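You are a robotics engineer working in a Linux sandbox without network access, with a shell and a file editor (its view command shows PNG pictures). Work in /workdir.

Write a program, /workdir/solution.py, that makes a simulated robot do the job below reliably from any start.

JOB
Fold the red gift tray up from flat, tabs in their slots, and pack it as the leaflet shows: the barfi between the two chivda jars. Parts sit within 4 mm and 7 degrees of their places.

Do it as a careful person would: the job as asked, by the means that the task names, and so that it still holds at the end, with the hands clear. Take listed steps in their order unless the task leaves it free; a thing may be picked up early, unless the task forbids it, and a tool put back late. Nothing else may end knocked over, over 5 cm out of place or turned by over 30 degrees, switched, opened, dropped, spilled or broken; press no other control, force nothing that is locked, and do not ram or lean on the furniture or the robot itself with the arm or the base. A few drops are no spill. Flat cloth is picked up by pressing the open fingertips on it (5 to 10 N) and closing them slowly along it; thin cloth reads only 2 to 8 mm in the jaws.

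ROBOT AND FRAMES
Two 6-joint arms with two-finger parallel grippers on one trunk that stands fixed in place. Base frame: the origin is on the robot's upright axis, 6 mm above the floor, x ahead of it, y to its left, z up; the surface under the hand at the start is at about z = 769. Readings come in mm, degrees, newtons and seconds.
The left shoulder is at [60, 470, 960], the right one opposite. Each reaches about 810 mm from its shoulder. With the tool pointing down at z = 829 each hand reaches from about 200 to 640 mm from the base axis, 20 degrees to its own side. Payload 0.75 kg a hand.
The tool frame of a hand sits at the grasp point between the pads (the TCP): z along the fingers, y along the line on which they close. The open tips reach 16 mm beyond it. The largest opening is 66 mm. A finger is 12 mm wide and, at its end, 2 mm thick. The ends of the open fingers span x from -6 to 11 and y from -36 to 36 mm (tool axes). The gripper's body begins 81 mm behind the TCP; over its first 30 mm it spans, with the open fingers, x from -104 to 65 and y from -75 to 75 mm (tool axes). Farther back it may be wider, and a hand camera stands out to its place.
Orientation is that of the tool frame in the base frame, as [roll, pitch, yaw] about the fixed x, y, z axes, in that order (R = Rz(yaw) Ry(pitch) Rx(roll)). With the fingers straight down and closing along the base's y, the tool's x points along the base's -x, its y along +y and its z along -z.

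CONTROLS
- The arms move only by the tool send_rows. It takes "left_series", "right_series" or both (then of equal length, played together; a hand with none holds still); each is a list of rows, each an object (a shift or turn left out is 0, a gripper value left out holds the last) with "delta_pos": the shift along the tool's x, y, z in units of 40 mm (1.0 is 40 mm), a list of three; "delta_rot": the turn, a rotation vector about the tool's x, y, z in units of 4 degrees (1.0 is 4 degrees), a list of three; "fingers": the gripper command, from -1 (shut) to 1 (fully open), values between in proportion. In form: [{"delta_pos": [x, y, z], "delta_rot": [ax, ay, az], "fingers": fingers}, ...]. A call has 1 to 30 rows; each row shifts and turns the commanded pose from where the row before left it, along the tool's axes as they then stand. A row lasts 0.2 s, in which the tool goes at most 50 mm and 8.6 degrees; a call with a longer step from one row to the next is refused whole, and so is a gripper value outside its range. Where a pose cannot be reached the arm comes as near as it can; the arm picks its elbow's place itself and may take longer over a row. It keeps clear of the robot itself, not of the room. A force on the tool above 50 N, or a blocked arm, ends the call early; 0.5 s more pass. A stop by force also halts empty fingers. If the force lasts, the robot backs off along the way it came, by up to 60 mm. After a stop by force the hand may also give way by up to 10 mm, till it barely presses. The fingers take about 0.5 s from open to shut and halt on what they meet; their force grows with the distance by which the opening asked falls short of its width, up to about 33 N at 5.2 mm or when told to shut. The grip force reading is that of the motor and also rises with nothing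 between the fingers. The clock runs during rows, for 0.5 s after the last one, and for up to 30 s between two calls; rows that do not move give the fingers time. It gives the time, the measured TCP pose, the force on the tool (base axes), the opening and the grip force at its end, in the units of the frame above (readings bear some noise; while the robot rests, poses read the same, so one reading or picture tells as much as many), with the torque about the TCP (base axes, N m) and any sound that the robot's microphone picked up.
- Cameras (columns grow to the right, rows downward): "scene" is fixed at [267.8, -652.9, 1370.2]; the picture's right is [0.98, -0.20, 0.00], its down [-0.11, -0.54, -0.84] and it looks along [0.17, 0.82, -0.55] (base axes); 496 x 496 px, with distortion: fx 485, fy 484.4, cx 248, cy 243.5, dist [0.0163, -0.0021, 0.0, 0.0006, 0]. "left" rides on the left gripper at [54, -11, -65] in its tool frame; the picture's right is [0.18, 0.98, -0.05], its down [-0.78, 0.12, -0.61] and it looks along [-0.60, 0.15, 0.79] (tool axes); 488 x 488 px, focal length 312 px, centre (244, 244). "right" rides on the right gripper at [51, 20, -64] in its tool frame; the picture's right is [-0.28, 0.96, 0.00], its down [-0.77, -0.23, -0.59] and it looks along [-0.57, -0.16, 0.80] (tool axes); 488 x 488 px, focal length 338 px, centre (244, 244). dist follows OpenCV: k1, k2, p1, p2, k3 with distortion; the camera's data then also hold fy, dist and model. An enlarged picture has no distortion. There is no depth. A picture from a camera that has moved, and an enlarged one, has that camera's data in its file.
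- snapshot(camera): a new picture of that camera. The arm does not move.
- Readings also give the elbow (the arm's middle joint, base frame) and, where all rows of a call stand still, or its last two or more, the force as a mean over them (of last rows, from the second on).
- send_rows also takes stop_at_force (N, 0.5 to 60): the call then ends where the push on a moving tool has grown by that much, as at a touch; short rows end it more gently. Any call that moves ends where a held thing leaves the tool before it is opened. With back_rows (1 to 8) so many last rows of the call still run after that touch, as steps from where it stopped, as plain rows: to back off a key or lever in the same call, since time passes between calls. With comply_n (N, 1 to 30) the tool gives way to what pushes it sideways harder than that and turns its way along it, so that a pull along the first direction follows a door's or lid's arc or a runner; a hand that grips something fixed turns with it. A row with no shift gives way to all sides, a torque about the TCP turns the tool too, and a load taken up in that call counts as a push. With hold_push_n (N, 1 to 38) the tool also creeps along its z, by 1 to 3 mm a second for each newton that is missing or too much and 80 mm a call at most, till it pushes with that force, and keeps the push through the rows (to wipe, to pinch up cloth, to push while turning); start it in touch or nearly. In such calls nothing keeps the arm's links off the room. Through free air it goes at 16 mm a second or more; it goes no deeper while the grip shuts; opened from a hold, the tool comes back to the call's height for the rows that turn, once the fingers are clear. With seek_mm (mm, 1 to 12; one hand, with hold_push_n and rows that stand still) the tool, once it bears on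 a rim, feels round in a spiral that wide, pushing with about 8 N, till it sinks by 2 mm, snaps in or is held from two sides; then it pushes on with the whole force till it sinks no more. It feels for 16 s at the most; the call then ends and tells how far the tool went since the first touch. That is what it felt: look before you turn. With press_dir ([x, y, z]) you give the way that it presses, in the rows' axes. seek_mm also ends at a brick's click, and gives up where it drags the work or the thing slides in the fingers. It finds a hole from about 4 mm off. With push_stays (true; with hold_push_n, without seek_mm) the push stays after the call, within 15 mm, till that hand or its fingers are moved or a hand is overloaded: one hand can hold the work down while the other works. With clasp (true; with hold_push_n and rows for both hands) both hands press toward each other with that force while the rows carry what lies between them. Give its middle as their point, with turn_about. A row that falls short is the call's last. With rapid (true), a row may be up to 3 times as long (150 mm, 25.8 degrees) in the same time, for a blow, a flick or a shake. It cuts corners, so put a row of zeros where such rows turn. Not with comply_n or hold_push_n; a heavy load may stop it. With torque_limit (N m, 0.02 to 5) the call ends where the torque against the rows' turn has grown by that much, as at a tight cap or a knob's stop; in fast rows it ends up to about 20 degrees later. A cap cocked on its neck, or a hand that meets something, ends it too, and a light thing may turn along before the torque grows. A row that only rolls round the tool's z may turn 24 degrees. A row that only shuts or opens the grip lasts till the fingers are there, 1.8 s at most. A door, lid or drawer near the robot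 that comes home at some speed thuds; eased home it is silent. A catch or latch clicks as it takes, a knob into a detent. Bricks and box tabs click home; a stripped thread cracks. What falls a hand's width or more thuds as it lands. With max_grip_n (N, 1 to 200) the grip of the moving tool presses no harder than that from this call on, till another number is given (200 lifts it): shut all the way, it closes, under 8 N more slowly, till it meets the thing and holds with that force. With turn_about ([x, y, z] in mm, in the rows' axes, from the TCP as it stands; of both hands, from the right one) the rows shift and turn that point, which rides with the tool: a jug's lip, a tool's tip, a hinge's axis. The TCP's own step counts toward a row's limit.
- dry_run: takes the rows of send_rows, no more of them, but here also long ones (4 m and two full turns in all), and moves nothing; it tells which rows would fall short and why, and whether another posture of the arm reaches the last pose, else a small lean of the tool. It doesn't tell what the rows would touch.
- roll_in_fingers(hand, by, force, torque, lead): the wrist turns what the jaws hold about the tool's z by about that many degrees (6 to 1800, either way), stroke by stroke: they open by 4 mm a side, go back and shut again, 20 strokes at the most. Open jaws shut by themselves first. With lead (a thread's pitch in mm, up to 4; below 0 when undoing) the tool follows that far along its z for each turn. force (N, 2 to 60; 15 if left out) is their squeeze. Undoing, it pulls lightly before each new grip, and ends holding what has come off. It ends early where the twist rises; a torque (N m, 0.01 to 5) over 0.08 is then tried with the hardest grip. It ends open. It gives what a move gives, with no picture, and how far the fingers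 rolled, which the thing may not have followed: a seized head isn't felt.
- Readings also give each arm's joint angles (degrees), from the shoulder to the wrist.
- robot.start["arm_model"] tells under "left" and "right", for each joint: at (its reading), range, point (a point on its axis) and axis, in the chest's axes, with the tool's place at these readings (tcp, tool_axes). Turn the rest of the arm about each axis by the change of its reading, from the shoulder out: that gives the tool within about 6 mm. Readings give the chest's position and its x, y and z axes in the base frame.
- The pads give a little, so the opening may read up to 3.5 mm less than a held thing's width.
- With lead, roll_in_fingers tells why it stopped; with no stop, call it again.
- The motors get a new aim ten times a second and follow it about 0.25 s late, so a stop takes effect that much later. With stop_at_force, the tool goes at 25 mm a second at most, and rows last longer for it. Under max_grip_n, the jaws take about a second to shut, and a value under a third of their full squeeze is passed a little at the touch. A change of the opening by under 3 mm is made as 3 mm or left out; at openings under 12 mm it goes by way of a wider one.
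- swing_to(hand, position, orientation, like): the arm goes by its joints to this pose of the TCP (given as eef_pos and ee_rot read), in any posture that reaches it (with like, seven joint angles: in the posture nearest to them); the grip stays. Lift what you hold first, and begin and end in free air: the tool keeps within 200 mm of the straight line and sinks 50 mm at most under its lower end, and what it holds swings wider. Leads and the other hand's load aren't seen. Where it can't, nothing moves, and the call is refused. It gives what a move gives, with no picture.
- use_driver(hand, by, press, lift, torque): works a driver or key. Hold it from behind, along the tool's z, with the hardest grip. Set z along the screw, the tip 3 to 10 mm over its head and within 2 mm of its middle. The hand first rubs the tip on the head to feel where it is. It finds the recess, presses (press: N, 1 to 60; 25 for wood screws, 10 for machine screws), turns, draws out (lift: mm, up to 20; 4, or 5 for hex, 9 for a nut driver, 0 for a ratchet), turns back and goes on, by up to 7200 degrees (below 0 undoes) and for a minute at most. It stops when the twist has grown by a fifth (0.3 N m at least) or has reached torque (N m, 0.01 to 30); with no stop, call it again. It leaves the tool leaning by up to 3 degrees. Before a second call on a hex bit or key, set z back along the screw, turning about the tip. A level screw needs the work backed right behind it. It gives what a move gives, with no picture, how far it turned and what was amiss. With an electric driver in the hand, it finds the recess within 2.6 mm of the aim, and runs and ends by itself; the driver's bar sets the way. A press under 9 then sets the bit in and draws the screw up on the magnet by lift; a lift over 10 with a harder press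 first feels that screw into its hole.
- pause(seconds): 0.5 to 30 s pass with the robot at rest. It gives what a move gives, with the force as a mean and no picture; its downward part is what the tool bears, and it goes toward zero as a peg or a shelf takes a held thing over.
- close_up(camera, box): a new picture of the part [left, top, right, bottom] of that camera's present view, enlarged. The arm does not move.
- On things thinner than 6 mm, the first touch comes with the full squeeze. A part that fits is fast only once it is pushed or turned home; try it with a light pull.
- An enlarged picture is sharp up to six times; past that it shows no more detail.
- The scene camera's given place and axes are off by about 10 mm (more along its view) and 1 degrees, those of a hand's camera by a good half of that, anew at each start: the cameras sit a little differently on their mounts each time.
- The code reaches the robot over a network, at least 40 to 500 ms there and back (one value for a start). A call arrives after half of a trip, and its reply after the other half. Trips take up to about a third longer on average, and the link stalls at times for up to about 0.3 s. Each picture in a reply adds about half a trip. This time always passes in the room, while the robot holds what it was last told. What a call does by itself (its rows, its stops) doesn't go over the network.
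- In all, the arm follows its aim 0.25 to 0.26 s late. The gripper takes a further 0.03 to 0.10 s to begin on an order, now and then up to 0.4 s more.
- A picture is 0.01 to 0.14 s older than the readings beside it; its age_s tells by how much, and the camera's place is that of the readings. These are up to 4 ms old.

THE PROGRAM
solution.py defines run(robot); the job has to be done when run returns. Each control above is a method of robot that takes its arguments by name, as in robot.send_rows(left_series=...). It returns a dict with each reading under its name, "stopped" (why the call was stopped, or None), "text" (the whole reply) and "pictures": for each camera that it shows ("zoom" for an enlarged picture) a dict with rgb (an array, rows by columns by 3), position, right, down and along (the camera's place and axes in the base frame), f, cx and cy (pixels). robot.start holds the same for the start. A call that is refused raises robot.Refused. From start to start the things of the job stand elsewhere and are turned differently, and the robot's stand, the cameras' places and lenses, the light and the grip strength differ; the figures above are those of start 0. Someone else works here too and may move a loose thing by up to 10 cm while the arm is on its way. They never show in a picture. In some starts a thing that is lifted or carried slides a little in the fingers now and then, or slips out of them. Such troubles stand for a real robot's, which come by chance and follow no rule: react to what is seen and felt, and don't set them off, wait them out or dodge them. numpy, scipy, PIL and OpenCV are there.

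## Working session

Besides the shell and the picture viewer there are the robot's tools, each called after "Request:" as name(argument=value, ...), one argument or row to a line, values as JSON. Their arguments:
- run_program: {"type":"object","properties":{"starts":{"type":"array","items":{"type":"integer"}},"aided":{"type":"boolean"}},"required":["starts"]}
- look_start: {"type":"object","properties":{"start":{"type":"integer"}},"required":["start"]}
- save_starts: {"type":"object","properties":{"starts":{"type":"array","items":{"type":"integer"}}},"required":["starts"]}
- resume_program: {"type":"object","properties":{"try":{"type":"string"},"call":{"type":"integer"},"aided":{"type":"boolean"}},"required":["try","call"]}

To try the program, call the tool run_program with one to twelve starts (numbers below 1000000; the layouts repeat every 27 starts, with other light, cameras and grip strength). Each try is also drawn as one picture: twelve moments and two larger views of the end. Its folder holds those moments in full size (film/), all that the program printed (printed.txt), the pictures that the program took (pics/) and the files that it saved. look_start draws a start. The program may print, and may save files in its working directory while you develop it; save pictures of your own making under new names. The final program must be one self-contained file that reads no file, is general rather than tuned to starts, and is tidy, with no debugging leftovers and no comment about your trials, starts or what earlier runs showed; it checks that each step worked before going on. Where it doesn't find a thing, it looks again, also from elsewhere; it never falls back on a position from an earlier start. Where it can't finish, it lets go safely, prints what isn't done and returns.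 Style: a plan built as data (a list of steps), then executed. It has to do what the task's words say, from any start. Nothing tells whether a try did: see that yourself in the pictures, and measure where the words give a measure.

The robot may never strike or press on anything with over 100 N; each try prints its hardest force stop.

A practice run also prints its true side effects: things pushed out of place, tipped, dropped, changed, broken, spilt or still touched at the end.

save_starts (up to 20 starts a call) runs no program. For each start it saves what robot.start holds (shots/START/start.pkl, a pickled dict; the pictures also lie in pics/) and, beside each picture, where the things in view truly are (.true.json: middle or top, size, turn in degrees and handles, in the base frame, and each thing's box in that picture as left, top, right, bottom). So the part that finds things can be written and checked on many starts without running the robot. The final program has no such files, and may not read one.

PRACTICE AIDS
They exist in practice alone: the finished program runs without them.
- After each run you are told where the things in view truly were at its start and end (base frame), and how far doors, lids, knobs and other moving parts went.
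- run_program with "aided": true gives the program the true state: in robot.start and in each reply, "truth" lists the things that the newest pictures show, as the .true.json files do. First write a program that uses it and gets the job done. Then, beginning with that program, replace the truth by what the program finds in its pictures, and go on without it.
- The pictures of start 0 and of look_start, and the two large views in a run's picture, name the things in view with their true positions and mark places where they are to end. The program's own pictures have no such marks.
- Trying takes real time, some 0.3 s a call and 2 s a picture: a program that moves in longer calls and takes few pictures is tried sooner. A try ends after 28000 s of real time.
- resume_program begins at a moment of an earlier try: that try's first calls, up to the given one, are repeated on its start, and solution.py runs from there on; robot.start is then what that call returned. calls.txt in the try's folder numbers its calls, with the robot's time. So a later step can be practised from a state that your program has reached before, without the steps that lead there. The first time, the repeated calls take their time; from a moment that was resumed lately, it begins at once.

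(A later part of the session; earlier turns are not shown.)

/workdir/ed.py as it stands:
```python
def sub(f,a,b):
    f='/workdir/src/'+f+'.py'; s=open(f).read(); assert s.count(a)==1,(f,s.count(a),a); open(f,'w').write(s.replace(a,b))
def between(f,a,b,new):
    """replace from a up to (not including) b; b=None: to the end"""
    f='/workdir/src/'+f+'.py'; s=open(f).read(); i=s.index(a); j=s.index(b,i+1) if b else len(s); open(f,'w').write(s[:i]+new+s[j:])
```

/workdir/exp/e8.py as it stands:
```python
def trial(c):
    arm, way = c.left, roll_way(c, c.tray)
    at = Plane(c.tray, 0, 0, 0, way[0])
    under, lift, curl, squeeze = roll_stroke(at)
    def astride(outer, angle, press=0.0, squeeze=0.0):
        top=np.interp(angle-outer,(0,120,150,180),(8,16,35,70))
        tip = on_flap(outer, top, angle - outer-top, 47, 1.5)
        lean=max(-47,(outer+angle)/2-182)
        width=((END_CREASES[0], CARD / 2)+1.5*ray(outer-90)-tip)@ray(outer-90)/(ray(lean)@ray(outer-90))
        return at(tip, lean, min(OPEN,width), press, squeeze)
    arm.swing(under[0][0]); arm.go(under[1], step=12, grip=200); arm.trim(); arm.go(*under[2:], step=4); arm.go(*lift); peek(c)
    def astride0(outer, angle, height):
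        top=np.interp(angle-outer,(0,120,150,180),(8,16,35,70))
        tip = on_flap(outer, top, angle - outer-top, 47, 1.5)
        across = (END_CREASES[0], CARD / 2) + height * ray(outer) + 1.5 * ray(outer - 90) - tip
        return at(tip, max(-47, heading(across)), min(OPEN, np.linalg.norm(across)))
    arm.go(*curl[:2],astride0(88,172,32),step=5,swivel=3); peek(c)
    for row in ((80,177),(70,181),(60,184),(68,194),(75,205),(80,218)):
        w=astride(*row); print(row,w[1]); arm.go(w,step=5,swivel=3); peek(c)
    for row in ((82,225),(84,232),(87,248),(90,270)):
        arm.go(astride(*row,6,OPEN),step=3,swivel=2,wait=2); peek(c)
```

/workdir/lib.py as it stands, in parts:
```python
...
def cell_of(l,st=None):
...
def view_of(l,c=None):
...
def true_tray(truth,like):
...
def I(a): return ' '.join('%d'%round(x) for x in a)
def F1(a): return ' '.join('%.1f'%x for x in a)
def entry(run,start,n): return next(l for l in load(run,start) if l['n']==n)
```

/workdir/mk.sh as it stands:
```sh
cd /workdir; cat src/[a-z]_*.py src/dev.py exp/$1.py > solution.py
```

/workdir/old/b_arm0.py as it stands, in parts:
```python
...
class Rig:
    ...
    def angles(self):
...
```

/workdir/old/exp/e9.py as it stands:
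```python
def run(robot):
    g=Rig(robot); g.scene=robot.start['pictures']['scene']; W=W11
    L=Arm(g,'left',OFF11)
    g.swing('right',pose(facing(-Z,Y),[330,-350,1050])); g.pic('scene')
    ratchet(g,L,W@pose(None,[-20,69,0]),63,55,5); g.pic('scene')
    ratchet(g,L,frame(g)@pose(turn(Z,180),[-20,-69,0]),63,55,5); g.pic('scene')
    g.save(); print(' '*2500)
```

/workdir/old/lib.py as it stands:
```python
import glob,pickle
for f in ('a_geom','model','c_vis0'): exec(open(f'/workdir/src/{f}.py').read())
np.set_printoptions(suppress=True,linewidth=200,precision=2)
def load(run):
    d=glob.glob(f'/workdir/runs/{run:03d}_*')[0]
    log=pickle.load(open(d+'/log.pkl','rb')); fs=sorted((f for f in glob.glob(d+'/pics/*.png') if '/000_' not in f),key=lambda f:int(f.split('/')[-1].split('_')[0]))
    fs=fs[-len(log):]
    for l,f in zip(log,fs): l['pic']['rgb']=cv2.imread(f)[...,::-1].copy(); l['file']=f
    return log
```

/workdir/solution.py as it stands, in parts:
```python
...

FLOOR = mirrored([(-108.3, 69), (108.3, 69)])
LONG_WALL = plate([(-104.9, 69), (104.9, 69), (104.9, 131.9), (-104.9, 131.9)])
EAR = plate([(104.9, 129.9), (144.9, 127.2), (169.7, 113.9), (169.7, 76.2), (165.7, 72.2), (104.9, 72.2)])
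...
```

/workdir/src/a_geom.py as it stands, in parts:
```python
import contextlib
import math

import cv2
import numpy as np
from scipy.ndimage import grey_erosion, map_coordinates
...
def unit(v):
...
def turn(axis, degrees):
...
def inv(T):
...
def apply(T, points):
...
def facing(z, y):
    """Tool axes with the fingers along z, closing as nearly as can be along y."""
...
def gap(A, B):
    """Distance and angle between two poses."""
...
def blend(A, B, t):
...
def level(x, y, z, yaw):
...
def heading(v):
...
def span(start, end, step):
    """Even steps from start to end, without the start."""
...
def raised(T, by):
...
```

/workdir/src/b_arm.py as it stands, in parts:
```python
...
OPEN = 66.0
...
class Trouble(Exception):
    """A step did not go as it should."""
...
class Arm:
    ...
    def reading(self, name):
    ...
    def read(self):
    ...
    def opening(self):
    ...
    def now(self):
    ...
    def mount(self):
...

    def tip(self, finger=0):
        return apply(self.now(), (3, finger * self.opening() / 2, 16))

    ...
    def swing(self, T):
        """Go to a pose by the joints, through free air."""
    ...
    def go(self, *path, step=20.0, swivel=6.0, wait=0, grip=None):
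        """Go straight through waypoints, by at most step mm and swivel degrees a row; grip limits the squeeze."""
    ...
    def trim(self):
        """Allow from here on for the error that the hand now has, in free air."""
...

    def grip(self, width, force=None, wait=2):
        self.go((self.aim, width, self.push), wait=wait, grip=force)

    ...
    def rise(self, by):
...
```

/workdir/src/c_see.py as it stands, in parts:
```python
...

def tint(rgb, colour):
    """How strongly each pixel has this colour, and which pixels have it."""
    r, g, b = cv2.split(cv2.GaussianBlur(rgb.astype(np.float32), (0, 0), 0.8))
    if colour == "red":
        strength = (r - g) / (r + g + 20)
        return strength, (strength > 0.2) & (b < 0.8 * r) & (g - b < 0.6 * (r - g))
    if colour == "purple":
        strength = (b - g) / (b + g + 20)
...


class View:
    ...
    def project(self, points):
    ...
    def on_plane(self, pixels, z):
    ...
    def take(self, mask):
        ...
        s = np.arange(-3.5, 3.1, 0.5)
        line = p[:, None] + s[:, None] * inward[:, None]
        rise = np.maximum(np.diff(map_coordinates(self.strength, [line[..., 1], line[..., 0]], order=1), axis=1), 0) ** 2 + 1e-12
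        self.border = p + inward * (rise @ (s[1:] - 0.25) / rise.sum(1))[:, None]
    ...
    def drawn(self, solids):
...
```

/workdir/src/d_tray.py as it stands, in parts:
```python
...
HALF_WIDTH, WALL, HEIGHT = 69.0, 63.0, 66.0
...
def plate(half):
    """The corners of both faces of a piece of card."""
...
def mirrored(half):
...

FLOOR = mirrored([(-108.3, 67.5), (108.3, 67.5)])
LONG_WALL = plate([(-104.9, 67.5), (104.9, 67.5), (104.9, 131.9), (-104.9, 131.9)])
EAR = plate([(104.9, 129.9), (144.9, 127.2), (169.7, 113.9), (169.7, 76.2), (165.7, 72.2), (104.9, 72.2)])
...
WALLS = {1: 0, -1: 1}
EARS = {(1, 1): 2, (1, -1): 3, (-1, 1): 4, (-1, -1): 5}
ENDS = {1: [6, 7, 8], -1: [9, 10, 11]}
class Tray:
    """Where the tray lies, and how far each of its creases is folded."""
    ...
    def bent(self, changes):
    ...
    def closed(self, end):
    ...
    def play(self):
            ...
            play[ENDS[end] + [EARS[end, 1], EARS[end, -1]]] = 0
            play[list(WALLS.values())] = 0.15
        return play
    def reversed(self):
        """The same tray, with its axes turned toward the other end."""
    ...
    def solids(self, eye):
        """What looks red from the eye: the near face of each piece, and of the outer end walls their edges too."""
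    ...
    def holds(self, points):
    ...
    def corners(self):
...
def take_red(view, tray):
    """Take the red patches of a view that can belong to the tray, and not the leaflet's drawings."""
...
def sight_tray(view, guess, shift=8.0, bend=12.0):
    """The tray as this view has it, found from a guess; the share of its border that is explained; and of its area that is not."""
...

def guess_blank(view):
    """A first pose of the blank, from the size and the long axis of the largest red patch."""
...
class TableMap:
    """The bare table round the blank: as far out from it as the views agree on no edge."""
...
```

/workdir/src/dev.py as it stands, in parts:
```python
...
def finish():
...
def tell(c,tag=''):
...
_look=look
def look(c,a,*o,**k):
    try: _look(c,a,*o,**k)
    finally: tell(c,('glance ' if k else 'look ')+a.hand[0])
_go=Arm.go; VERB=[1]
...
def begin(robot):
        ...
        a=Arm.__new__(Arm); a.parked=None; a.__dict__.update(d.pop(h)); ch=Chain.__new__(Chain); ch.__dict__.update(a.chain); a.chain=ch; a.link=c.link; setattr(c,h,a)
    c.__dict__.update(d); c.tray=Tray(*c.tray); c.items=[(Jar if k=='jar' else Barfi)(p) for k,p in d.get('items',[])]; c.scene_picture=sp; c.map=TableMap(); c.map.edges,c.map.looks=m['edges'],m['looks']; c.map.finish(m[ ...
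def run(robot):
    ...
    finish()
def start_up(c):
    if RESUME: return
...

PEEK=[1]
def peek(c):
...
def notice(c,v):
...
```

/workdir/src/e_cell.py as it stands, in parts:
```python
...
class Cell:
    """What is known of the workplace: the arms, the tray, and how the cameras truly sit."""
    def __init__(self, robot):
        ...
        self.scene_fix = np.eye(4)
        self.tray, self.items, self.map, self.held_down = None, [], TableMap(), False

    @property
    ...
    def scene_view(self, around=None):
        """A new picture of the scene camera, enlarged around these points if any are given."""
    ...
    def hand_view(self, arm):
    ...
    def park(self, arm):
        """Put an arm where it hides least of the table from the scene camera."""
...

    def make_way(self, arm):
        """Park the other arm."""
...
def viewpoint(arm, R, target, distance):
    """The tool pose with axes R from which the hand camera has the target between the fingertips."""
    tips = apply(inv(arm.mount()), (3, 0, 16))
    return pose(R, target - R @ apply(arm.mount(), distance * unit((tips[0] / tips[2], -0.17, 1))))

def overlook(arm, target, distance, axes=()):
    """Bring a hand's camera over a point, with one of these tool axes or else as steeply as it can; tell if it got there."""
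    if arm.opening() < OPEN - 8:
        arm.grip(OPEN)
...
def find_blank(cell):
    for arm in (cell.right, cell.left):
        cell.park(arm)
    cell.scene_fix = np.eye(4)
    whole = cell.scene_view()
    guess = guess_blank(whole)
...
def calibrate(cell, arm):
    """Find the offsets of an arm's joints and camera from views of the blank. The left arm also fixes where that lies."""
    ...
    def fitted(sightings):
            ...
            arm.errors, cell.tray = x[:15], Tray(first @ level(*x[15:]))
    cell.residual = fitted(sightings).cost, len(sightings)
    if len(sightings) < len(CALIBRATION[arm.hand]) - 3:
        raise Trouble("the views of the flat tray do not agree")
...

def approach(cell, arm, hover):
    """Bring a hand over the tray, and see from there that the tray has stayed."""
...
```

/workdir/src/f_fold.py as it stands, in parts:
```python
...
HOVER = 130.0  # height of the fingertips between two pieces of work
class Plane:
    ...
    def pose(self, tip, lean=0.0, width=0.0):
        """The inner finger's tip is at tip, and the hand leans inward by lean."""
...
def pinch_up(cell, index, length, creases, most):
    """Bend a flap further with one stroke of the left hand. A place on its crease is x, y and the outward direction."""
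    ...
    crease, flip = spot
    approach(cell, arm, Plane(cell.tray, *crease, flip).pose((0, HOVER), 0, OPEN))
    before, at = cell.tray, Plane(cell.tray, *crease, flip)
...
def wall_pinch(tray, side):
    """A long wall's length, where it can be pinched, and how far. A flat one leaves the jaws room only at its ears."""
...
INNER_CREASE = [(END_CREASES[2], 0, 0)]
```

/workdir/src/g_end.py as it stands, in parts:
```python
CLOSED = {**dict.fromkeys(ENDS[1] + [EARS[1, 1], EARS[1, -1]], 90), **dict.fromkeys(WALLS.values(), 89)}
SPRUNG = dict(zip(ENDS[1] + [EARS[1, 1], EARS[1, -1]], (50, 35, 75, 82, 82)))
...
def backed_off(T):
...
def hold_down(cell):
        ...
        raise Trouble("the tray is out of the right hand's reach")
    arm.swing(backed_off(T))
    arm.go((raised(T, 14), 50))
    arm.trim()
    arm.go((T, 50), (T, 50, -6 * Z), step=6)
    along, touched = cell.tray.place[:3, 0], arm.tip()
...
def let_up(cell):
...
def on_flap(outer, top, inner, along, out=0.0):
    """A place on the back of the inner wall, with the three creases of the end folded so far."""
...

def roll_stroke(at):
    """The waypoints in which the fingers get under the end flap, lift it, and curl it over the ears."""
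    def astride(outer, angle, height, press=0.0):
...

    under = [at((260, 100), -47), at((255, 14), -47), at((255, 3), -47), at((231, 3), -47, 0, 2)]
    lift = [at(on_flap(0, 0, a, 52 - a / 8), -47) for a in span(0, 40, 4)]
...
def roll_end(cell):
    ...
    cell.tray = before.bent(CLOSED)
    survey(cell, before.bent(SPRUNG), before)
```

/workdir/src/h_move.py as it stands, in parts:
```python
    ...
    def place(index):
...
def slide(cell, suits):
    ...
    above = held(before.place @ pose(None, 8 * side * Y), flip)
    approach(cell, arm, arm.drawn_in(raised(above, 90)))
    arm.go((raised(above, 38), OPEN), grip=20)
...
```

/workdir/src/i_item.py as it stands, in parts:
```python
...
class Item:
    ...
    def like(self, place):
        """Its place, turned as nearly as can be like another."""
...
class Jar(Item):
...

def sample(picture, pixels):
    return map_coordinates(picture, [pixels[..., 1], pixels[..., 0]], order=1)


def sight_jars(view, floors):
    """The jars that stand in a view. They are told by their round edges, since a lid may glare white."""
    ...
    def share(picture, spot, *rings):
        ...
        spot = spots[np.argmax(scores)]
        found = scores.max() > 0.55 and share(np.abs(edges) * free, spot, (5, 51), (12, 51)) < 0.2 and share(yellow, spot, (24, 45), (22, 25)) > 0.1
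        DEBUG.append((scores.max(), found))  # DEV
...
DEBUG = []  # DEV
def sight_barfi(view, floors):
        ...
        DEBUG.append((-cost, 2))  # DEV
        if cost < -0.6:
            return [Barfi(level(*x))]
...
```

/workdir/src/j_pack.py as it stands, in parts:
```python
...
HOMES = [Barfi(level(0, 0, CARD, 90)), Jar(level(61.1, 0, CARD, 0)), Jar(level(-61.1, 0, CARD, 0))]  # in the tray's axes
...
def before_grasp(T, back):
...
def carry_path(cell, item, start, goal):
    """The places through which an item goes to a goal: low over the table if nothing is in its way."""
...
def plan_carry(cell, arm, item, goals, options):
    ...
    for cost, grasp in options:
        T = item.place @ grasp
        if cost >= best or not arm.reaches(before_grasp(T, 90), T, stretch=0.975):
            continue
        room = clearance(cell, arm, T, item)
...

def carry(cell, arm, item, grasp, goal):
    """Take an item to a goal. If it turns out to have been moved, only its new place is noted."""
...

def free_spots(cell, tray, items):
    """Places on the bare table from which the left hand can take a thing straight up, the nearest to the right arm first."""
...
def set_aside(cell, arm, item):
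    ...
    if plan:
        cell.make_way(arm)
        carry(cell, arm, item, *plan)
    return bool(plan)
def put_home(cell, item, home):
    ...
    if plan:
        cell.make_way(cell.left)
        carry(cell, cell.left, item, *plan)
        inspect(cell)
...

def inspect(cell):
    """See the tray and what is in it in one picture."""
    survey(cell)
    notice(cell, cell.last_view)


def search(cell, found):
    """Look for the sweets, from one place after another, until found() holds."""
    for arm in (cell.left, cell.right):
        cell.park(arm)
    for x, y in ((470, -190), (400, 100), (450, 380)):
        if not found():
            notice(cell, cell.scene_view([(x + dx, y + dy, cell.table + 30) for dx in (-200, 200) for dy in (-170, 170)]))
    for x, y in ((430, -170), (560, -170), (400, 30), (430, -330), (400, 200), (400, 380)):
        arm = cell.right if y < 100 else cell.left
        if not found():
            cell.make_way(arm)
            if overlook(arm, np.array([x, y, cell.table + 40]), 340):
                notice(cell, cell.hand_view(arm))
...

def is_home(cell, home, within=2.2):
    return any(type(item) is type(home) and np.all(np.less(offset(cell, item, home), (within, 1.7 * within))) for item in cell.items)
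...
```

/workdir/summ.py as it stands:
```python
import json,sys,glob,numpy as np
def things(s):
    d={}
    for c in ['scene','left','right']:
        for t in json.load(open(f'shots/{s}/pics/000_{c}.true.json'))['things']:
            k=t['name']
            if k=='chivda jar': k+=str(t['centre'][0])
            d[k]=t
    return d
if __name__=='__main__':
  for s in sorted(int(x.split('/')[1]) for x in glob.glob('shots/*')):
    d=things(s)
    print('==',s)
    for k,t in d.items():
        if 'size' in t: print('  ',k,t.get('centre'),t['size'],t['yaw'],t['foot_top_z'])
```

View /workdir/pics/m1.png

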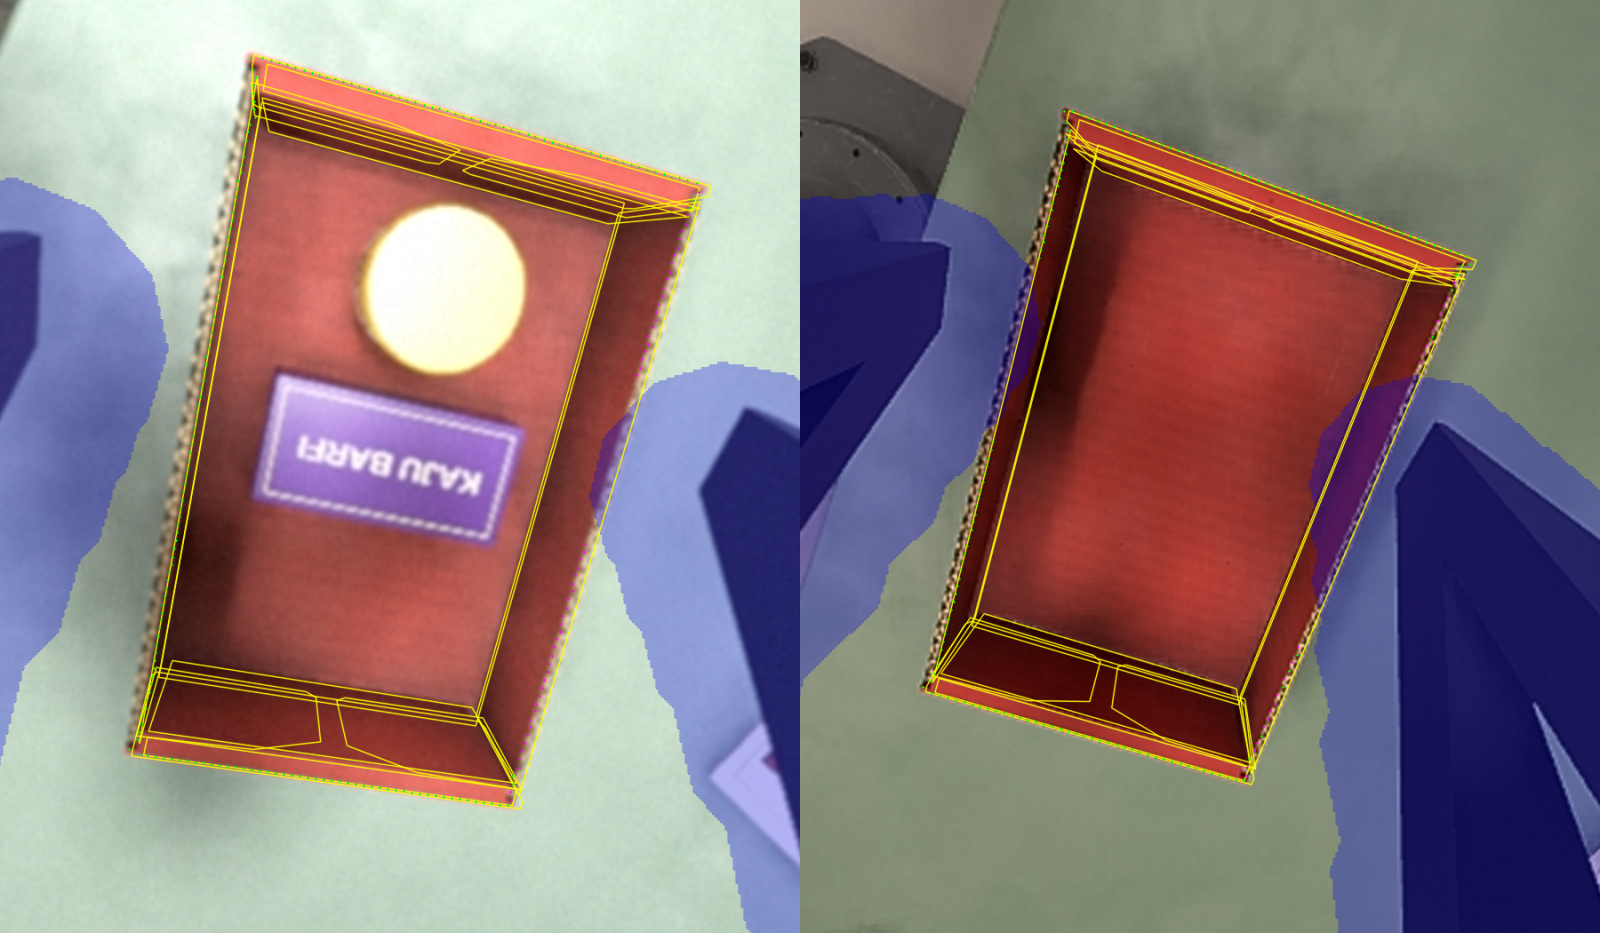

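```bash
cd /workdir && python3 - <<'E'
from ed import *
sub('d_tray','FLOOR = mirrored([(-108.3, 67.5), (108.3, 67.5)])','FLOOR = mirrored([(-108.3, 69), (108.3, 69)])')
sub('d_tray','plate([(-104.9, 67.5), (104.9, 67.5),','plate([(-104.9, 69), (104.9, 69),')
sub('i_item','''def sample(picture, pixels):
    return map_coordinates(picture, [pixels[..., 1], pixels[..., 0]], order=1)


''','')
sub('c_see','def tint(','''def sample(picture, pixels):
    return map_coordinates(picture, [pixels[..., 1], pixels[..., 0]], order=1)


def tint(''')
sub('c_see','map_coordinates(self.strength, [line[..., 1], line[..., 0]], order=1)','sample(self.strength, line)')
sub('d_tray','def guess_blank(','''def centred(view, tray):
    """The finished tray, set exactly by where the red ends on its four rims in a view from above."""
    redness, steps, shift = np.float32(view.rgb) @ (1, -1, 0), np.arange(-5, 5.1, 0.25), np.zeros(3)
    for outward, at, half in ((X, 109.8, 55), (-X, 109.8, 55), (Y, 67.8, 90), (-Y, 67.8, 90)):
        rim = np.linspace(-half, half, 80)[:, None, None] * np.cross(Z, outward) + (at + steps[:, None]) * outward + (HEIGHT - 1) * Z
        fall = np.maximum(-np.diff(sample(redness, view.project(apply(tray.place, rim))).mean(0)), 1e-3) ** 4
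        shift += outward * (fall @ (steps[1:] + steps[:-1])) / fall.sum() / 4
    return Tray(tray.place @ pose(None, shift), tray.angles)


def guess_blank(''')
E
cat > t16.py <<'E'
from lib import *
E_=[(74,5,n) for n in(308,318,355,389,423)]+[(56,2,317),(69,5,306)]
for r,s,n in E_:
    l=entry(r,s,n); c=cell_of(l); v=view_of(l,c); T=true_tray(l['truth'],c.tray)
    g=Tray(c.W@T.place,[89,89]+[90]*10); g.place=level(*g.place[:2,3],c.table,heading(g.place[:3,0]))
    out=[]
    for dy in (-2,0,2):
        t,e,m=sight_tray(v,g,bend=3); t=centred(v,Tray(t.place@pose(None,(dy/2,dy,0)),t.angles)); D=inv(c.W@T.place)@t.place
        out.append(F1([*D[:2,3],heading(D[:3,0])]))
    print(r,s,n,I(T.angles[:2]),I(apply(inv(g.place),v.camera[:3,3])),' | '.join(out))
E
python3 t16.py
```

```text
74 5 308 89 89 51 58 353 0.0 -0.0 -0.0 | 0.0 0.4 -0.0 | 0.0 0.4 -0.0
74 5 318 90 89 53 60 353 -0.3 0.7 -0.0 | -0.3 1.1 -0.0 | -0.3 1.2 -0.0
74 5 355 90 89 56 60 353 -0.7 0.2 -0.0 | -0.7 0.9 -0.0 | -0.7 0.9 -0.0
74 5 389 90 89 54 58 354 -0.4 0.4 0.1 | -0.4 1.0 0.1 | -0.4 1.0 0.1
74 5 423 90 89 53 59 353 -0.4 0.5 0.1 | -0.4 1.1 0.1 | -0.4 1.1 0.1
56 2 317 90 89 80 17 354 -0.2 -1.3 -0.4 | -0.2 -1.0 -0.4 | -0.2 -1.0 -0.4
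69 5 306 89 89 51 58 353 -0.1 0.1 0.0 | -0.1 0.5 0.0 | -0.1 0.6 0.0
```

```bash
cd /workdir && cp -r src old/src_074 && python3 - <<'E'
from ed import *
sub('a_geom','import math\n','import math\nfrom collections import namedtuple\nfrom functools import partial\n')
# ---- arm
sub('b_arm','''    def grip(self, width''','''    def lower(self, T):
        """Go down to T in short stages, and tell whether nothing was in the way."""
        first = self.aim
        for t in span(0, 1, 16 / (gap(first, T)[0] + 1)):
            self.go(blend(first, T, t), step=8)
            if gap(self.now(), self.aim)[0] > 8 and self.now()[2, 3] > self.aim[2, 3] + 3:
                return False
        return True

    def settle(self, T):
        """Come to rest exactly at T. Friction eats small corrections, so each try is a new run-up from above and aside."""
        run_up = pose(None, 14 * Z + 4 * unit(np.cross(Z, T[:3, 3] - self.chain.shoulder))) @ T
        for _ in range(4):
            self.go(run_up, run_up, T, step=6)
            error = np.clip((T - self.now())[:3, 3] * (1, 1, 0), -4, 4)
            if np.linalg.norm(error) < 0.7:
                break
            self.bias = self.bias + error

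    def grip(self, width''')
# ---- tray
sub('d_tray','play[list(WALLS.values())] = 0.15','play[list(WALLS.values())] *= 0.17')
# ---- cell
sub('e_cell','''        self.tray, self.items, self.map, self.held_down = None, [], TableMap(), False
''','''        self.tray = self.map = self.blank_in_scene = None
        self.calibrated = self.held_down = False
        self.items, self.failed_grasps = [], []
''')
sub('e_cell','''    cell.scene_fix = np.eye(4)
    whole''','''    cell.scene_fix, cell.map = np.eye(4), TableMap()
    whole''')
sub('e_cell','''    def make_way(self, arm):''','''    def park_both(self):
        for arm in (self.right, self.left):
            self.park(arm)

    def make_way(self, arm):''')
sub('e_cell','''    for arm in (cell.right, cell.left):
        cell.park(arm)
    cell.scene_fix''','''    cell.park_both()
    cell.scene_fix''')
sub('e_cell','''    cell.residual = fitted(sightings).cost, len(sightings)
''','''    print(arm.hand, F1(arm.errors), '%.1f' % fitted(sightings).cost, len(sightings))  # DEV
''')
between('e_cell','def look(',None,'''def get_ready(cell):
    find_blank(cell)
    for arm in (cell.left, cell.right):
        calibrate(cell, arm)
    cell.map.finish(cell.tray.place)
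    cell.calibrated = True
    tell(cell, 'cal')  # DEV


def look(cell, view, *others, **doubts):
    """Bring the tray up to date from a view. It is expected as it is known, or else as one of the others."""
    sightings = [(*sight_tray(view, guess, **doubts), guess) for guess in (cell.tray, *others)]
    tray, explained, missed, _ = max(sightings, key=lambda s: s[1] - 2 * s[2] - np.abs(s[0].angles - s[3].angles).sum() / 1000)
    cell.explained = explained, missed  # DEV
    if explained < 0.6 or missed > 0.15:
        raise Trouble("the tray is not as expected")
    cell.tray = tray


def survey(cell, *others, **doubts):
    """Look along the whole tray, from above the end that is being folded."""
    axes = [cell.tray.place[:3, :3] @ turn(Y, -lean) @ facing(-Z, -Y) for lean in (20, 12, 4, -4)]
    if not overlook(cell.left, cell.tray.at(20, 0, 20), 340, axes if cell.tray.place[1, 0] > 0 else ()):
        raise Trouble("the tray is out of the left hand's sight")
    look(cell, cell.hand_view(cell.left), *others, **doubts)


def glance(cell, view):
    """See that the tray has stayed. Gives it as this view has it, if that is clear."""
    tray, explained, missed = sight_tray(view, cell.tray, shift=3, bend=0)
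    print('   glance %.2f %.2f' % (explained, missed), F1(gap(cell.tray.place, tray.place)))  # DEV
    if max(gap(cell.tray.place, tray.place)) > 12 or missed > 0.15:
        raise Trouble("the tray has been moved")
    return tray if explained > 0.7 else cell.tray


def approach(cell, hover):
    """Bring the left hand over the tray, and see from there where that is."""
    cell.left.swing(hover)
    cell.tray = glance(cell, cell.hand_view(cell.left))
''')
sub('f_fold','approach(cell, arm, Plane','approach(cell, Plane')
sub('h_move','approach(cell, arm, hover)','approach(cell, hover)')
sub('h_move','approach(cell, arm, arm.drawn','approach(cell, arm.drawn')
# ---- ends
sub('g_end','''    arm.swing(backed_off(T))
    arm.go((raised(T, 14), 50))
''','''    arm.swing(backed_off(T))
    arm.go((raised(T, 14), 50))
    glance(cell, cell.hand_view(cell.left))
''')
sub('g_end','''    """The waypoints in which the fingers get under the end flap, lift it, and curl it over the ears."""''',
'''    """The waypoints in which the fingers come down outside an end that is folded so far, lift it, and curl it over the ears."""''')
sub('g_end','def roll_stroke(at):','def roll_stroke(at, folded):')
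sub('g_end','''    under = [at((260''','''    if folded[0] > 30 and sum(folded) > 110:
        tip = on_flap(*folded, 45, 4)
        lean = max(-47, heading(on_flap(*folded, 0) + (14, -14) - tip))
        over = [at(tip + (0, up), lean, OPEN) for up in (60, 20, 0)]
        return over, [astride(66, 66 + sum(folded[1:]), 56)], [astride(*row) for row in ((80, 185, 44), (86, 192, 32), (88, 200, 22, 4))]
    under = [at((260''')
sub('g_end','roll_stroke(at)\n','roll_stroke(at, before.angles[ENDS[1]])\n')
sub('g_end','''    survey(cell, before.bent(SPRUNG), before)''','''    survey(cell, before.bent(SPRUNG), before)
    if cell.tray.closed(1):
        let_up(cell)
        look(cell, cell.hand_view(arm))''')
# ---- items
between('i_item','    lit = ','    lids = ','''    lit = (yellow > 0) | (smooth[..., 0] > min(240, 1.15 * np.median(smooth[..., 0]))) & (smooth[..., 1] > np.minimum(248, smooth[..., 2] + 8))
''')
between('i_item','        found = scores','        DEBUG','''        needed = 0.55 if share(yellow, spot, (24, 45), (22, 25)) > 0.1 else 0.75
        found = scores.max() > needed and share(np.abs(edges) * free, spot, (5, 51), (12, 51)) < 0.2
''')
sub('i_item','if cost < -0.6:','if cost < -0.5:')
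# ---- packing
sub('j_pack','''        T = item.place @ grasp
        if cost >= best''','''        T = item.place @ grasp
        cost += 15 * sum(max(gap(T, failed)) < 25 for failed in cell.failed_grasps)
        if cost >= best''')
between('j_pack','def carry(','def free_spots','''def close_in(cell, arm, item, grasp):
    """Bring a hand near an item in two stages, with a look after each. Gives the item as seen; None if it is not there."""
    if arm.opening() < OPEN - 4:
        arm.grip(OPEN)
    for move, back, allowed in ((arm.swing, 90, 14), (arm.go, 45, 5)):
        move(before_grasp(item.place @ grasp, back))
        seen = [new for new in notice(cell, cell.hand_view(arm)) if type(new) is type(item) and max(gap(new.like(item.place), item.place)) < allowed]
        if not seen:
            print('   lost', item.name)  # DEV
            cell.items = [other for other in cell.items if other is not item]
            cell.failed_grasps.append(item.place @ grasp)
            arm.go(before_grasp(item.place @ grasp, 90))
            return None
        seen[0].place, item = seen[0].like(item.place), seen[0]
    return item


def pick_up(cell, arm, item, grasp):
    """Shut the fingers on an item, and give the grasp that they truly have."""
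    T = item.place @ grasp
    arm.go((before_grasp(T, 30), item.width + 14), step=8, grip=item.squeeze)
    arm.trim()
    cell.items.remove(item)
    if arm.lower(T):
        arm.grip(0, wait=7)
        if abs(arm.opening() - item.width) < 7:
            return grasp @ pose(None, (inv(T) @ arm.now())[:3, 3] * (1, 0, 1))
    cell.failed_grasps.append(T)
    raise Trouble(f"the fingers did not get round the {item.name}")


def set_down(cell, arm, item, grasp, goal):
    """Take the item in a hand to a goal and let it go there; tell whether the goal was free."""
    path = [P @ grasp for P in carry_path(cell, item, arm.aim @ inv(grasp), goal)]
    arm.go(path[1], step=12)
    arm.bias = np.zeros(3)
    arm.go(*path[2:-1], step=30, swivel=8)
    if not arm.lower(raised(path[-1], 12)):
        return False
    if cell.tray.holds(goal[:3, 3]):
        arm.settle(raised(path[-1], 4))
    arm.go(raised(path[-1], -1.5), step=4)
    if arm.opening() < item.width - 9:
        raise Trouble(f"the {item.name} has slipped out")
    cell.items.append(type(item)(goal))
    arm.grip(item.width + 14, wait=3)
    arm.go(before_grasp(arm.aim, 45), step=12)
    arm.rise(50)
    return True


def carry(cell, arm, item, grasp, goal):
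    """Take an item to a goal. If it turns out to have been moved, only its new place is noted."""
    cell.make_way(arm)
    item = close_in(cell, arm, item, grasp)
    if item:
        grasp = pick_up(cell, arm, item, grasp)
        if not set_down(cell, arm, item, grasp, goal):
            set_down(cell, arm, item, grasp, item.place)
            raise Trouble(f"something is in the {item.name}'s way")


''')
sub('j_pack','''        cell.make_way(arm)
        carry(cell, arm, item, *plan)''','''        carry(cell, arm, item, *plan)''')
sub('j_pack','''        cell.make_way(cell.left)
        carry''','''        carry''')
between('j_pack','def inspect(','def search','''def inspect(cell):
    """See the finished tray and what is in it in one picture: from straight above, and from aside if something is missing."""
    arm, expected = cell.left, sum(cell.tray.holds(item.place[:3, 3]) for item in cell.items)
    sight = facing(arm.sight(), arm.mount()[:3, 1])
    cell.make_way(arm)
    for slant in (0, 14, -14):
        axes = [cell.tray.place[:3, :3] @ turn(Y, slant + more) @ facing(-Z, turn(Z, yaw) @ X) @ sight.T
                for more in (0, 8, -8, 16, -16) for yaw in (180, 0, 165, 195, 15, -15)]
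        if overlook(arm, cell.tray.at(0, 0, 20), 310, axes):
            view = cell.hand_view(arm)
            look(cell, view)
            cell.tray = centred(view, cell.tray)
            if sum(cell.tray.holds(item.place[:3, 3]) for item in notice(cell, view)) >= expected:
                return
    raise Trouble("not all that was put into the tray is seen in it")


''')
sub('j_pack','''    for arm in (cell.left, cell.right):
        cell.park(arm)
''','''    cell.park_both()
''')
between('e_cell','    tips = apply(inv(arm.mount())','\n\ndef overlook','''    return pose(R, target - R @ (arm.mount()[:3, 3] + distance * arm.sight()))
''')
sub('b_arm','''    def tip(self''','''    def sight(self):
        """The direction, in the tool's axes, in which the camera looks out between the fingertips."""
        tips = apply(inv(self.mount()), (3, 0, 16))
        return self.mount()[:3, :3] @ unit((tips[0] / tips[2], -0.17, 1))

    def tip(self''')
sub('j_pack','within=2.2','within=2.5')
open('src/k_plan.py','w').write('''

# ---------------------------------------------------------------- the plan

# A step is done again and again, as often as it has tries, until its check holds. What it needs is seen to first.
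Step = namedtuple("Step", "name done do tries needs", defaults=(1, ()))


def within_reach(suits, move):
    return Step("bring the tray within reach", lambda cell: cell.held_down or suits(cell, cell.tray, 0.975), partial(move, suits=suits))


def wall_step(name, side, angle):
    return Step(name, lambda cell: cell.tray.angles[WALLS[side]] > angle,
                lambda cell: pinch_up(cell, WALLS[side], *wall_pinch(cell.tray, side)), 10, [within_reach(suits_walls, drag)])


def ear_step(side):
    return Step("fold an ear in", lambda cell: cell.tray.angles[EARS[1, side]] > 65, partial(fold_ear, side=side))


def end_step(name):
    crease = Step("crease the inner wall", lambda cell: cell.tray.angles[ENDS[1][1:]].sum() > 11 or cell.held_down,
                  lambda cell: pinch_up(cell, ENDS[1][2], 61, INNER_CREASE, 40))
    hold = Step("hold the tray down", lambda cell: cell.held_down, hold_down)
    return Step(name, lambda cell: cell.tray.closed(1), roll_end, 20, [within_reach(suits_end, slide), crease, hold, ear_step(1), ear_step(-1)])


def face_other_end(cell):
    cell.tray = cell.tray.reversed()


def packing_steps():
    steps = []
    for name, home in zip(("put the barfi in the middle", "put a jar on one side", "put a jar on the other side"), HOMES):
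        steps.append(Step(name, partial(is_home, home=home), partial(pack, home=home), 16, list(steps)))
    return steps + [Step("have all three in their places", lambda cell: all(step.done(cell) for step in steps), inspect, 10, steps)]


PLAN = [
    Step("find the flat tray and calibrate on it", lambda cell: cell.calibrated, get_ready, 4),
    wall_step("raise one long wall half way", -1, 52),
    wall_step("raise the other long wall", 1, 76),
    wall_step("raise the first long wall fully", -1, 76),
    end_step("close one end, tabs in their slots"),
    Step("turn to the other end", lambda cell: cell.tray.closed(-1), face_other_end),
    end_step("close the other end, tabs in their slots"),
    within_reach(suits_packing, slide)._replace(tries=4),
    *packing_steps(),
]


def let_go(cell, arm):
    """Open a hand, after it has set down what it carries, and draw it up clear of the work."""
    if arm.reading("finger_force") > 2 and arm.opening() > 25:
        arm.lower(raised(arm.aim, min(0, cell.table + 15 - arm.tip()[2])))
    if arm.tip()[2] < cell.table + HOVER - 15:
        arm.go((arm.now(), min(OPEN, arm.opening() + 22)), wait=3, grip=200)
        arm.rise(cell.table + HOVER - arm.tip()[2])


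def withdraw(cell):
    for arm in (cell.left, cell.right):
        with contextlib.suppress(Trouble):
            if cell.calibrated:
                let_go(cell, arm)
    cell.held_down = False
    for arm in (cell.left, cell.right, cell.left):
        with contextlib.suppress(Trouble):
            cell.park(arm)


def find_tray(cell):
    """Find the tray anew, wherever it has got to and however its flaps have sprung."""
    view, known = cell.scene_view(), cell.tray
    take_red(view, known)
    seen, expected = (view.on_plane(2 * np.argwhere(mask).mean(0)[None, ::-1], cell.table + 20)[0]
                      for mask in (view.coarse, view.drawn(known.solids(view.camera[:3, 3]))))
    guesses = [Tray(pose(None, seen - expected) @ known.place @ level(0, 0, 0, yaw), known.angles) for yaw in (0, -30, 30, -60, 60)]
    view = cell.scene_view(np.vstack([guess.corners() for guess in guesses]))
    cell.tray = min((sight_tray(view, guess, shift=20, bend=0) for guess in guesses), key=lambda s: s[2])[0]
    if all(map(cell.tray.closed, ENDS)):
        return inspect(cell)
    changes = [{EARS[1, side]: 80} for side in WALLS] + [SPRUNG, CLOSED]
    survey(cell, *[cell.tray.bent(change) for change in changes if min(known.angles[:2]) > 60], shift=15, bend=20)


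def carry_out(cell, step):
    """Work on a step, and tell whether it is done."""
    lost = False
    for _ in range(step.tries):
        try:
            if lost and cell.calibrated:
                find_tray(cell)
            lost = False
            if step.done(cell):
                return True
            doing = next((need for need in step.needs if not need.done(cell)), step)
            print('>', doing.name)  # DEV
            doing.do(cell)
        except Trouble as trouble:
            print(f"Trouble while trying to {step.name}: {trouble}.")
            where()  # DEV
            withdraw(cell)
            lost = True
    return not lost and step.done(cell)


def execute(cell, plan):
    left = list(plan)
    try:
        while left and carry_out(cell, left[0]):
            left.pop(0)
    finally:
        withdraw(cell)
        print("Not done: " + "; ".join(step.name for step in left) + "." if left else "The tray is folded and packed.")


def run(robot):
    execute(Cell(robot), PLAN)
''')
s=open('src/dev.py').read()
s=s.replace("tell(c,('glance ' if k else 'look ')+a.hand[0])","tell(c,'look')")
s=s.replace("c.__dict__.update(d); c.tray=Tray","c.calibrated=True; c.failed_grasps=[]; c.__dict__.update(d); c.tray=Tray")
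i=s.index('def start_up'); j=s.index('PEEK=[1]')
s=s[:i]+'''def where():
    import sys,traceback; print('   at #%d'%CELL[0].link.n,[(f.name,f.lineno) for f in traceback.extract_tb(sys.exc_info()[2]) if f.name[0] not in '_<'][1:])
'''+s[j:]
open('src/dev.py','w').write(s)
open('exp/e8.py','w').write('''def trial(c):
    VERB[0]=0; PEEK[0]=0
    execute(c,PLAN)
''')
open('exp/e9.py','w').write('''def trial(c):
    VERB[0]=1; PEEK[0]=1
    c.tray=c.tray.bent(SPRUNG); survey(c)
    execute(c,PLAN[6:])
''')
E
python3 res.py 68 5 304 e9; ls runs/068_start5; tail -3 runs/068_start5/calls.txt
```

```text
068_start5 304 59155
calls.txt
film
film.png
log.pkl
map.pkl
pics
printed.txt
scene.pkl
solution.py
302 649.0 s swing_to
303 650.1 s swing_to
304 650.5 s snapshot
```

Request:
resume_program(
  try="068_start5",
  call=304,
  aided=true,
)

```text
start 5: the program ran to its end; ended at 1377 s after 331 calls; force stops 0; side effects: none; picture: runs/075_start5/film.png
truly, at the start (base frame, mm): gift tray middle [470.0, 201.0, 740.0], turned -126.0 degrees; barfi pack middle [539.0, -169.0, 765.0], turned -174.0 degrees; chivda jar middle [369.0, -225.0, 775.0], turned -156.0 degrees; chivda jar middle [463.0, -217.0, 775.0], turned -34.0 degrees; gift tray right outer wall middle [388.0, 88.0, 740.0], turned to 0.0 degrees (shut 90.0, open 0.0); gift tray right wall top middle [368.0, 59.0, 740.0], turned to 0.0 degrees (shut 90.0, open 0.0); snack board middle [468.0, -204.0, 744.0], turned -86.0 degrees; gift tray right front ear middle [310.0, 149.0, 740.0], turned to 0.0 degrees (shut 90.0, open 0.0); gift tray right inner wall middle [348.0, 31.0, 740.0], turned to 0.0 degrees (shut 90.0, open 0.0); gift tray right back ear middle [471.0, 33.0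, 740.0], turned to 0.0 degrees (shut 90.0, open 0.0); gift tray front wall middle [388.0, 260.0, 740.0], turned to 0.0 degrees (shut 90.0, open 0.0); gift tray back wall middle [552.0, 143.0, 740.0], turned to 0.0 degrees (shut 90.0, open 0.0); gift tray left outer wall middle [552.0, 315.0, 740.0], turned to 0.0 degrees (shut 90.0, open 0.0); gift tray left front ear middle [469.0, 370.0, 740.0], turned to 0.0 degrees (shut 90.0, open 0.0); gift tray left back ear middle [630.0, 254.0, 740.0], turned to 0.0 degrees (shut 90.0, open 0.0); gift tray left wall top middle [572.0, 343.0, 740.0], turned to 0.0 degrees (shut 90.0, open 0.0)
truly, at the end (base frame, mm): gift tray middle [425.0, 102.0, 740.0], turned 73.0 degrees; barfi pack middle [427.0, 100.0, 758.0], turned 163.0 degrees; chivda jar middle [369.0, -225.0, 775.0], turned -156.0 degrees; chivda jar middle [463.0, -217.0, 775.0], turned -34.0 degrees; gift tray back wall middle [359.0, 122.0, 772.0], turned to 88.9 degrees (shut 90.0, open 0.0); gift tray left back ear middle [357.0, 13.0, 771.0], turned to 89.6 degrees (shut 90.0, open 0.0); snack board middle [468.0, -205.0, 744.0], turned -86.0 degrees; gift tray left wall top middle [394.0, 1.0, 803.0], turned to 93.6 degrees (shut 90.0, open 0.0); gift tray right back ear middle [420.0, 218.0, 771.0], turned to 80.4 degrees (shut 90.0, open 0.0); gift tray left inner wall middle [395.0, 5.0, 772.0], turned to 85.7 degrees (shut 90.0, open 0.0); gift tray left outer wall middle [393.0, -2.0, 772.0], turned to 89.6 degrees (shut 90.0, open 0.0); kitchen roll middle [672.0, -399.0, 854.0], turned -83.0 degrees; gift tray right inner wall middle [468.0, 240.0, 792.0], turned to 31.0 degrees (shut 90.0, open 0.0); gift tray left front ear middle [431.0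, -10.0, 772.0], turned to 89.6 degrees (shut 90.0, open 0.0); gift tray right outer wall middle [466.0, 234.0, 751.0], turned to 20.4 degrees (shut 90.0, open 0.0); gift tray right wall top middle [474.0, 261.0, 766.0], turned to 80.9 degrees (shut 90.0, open 0.0)
truly, parts that move: gift tray right outer wall turns from 90 (shut) to 0 (open) degrees: 0 at the start, 0 to 90.5 on the way, 20.4 at the end; gift tray right wall top turns from 90 (shut) to 0 (open) degrees: 0 at the start, -0.4 to 139 on the way, 80.9 at the end; gift tray right front ear turns from 90 (shut) to 0 (open) degrees: 0 at the start, 0 to 136.1 on the way, 79 at the end; gift tray right inner wall turns from 90 (shut) to 0 (open) degrees: 0 at the start, 0 to 132.4 on the way, 31 at the end; gift tray right back ear turns from 90 (shut) to 0 (open) degrees: 0 at the start, 0 to 133 on the way, 80.4 at the end; gift tray front wall turns from 90 (shut) to 0 (open) degrees: 0 at the start, 0 to 90.5 on the way, 88.4 at the end; gift tray back wall turns from 90 (shut) to 0 (open) degrees: 0 at the start, 0 to 90.4 on the way, 88.9 at the end; gift tray left outer wall turns from 90 (shut) to 0 (open) degrees: 0 at the start, 0 to 90.5 on the way, 89.6 at the end
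```

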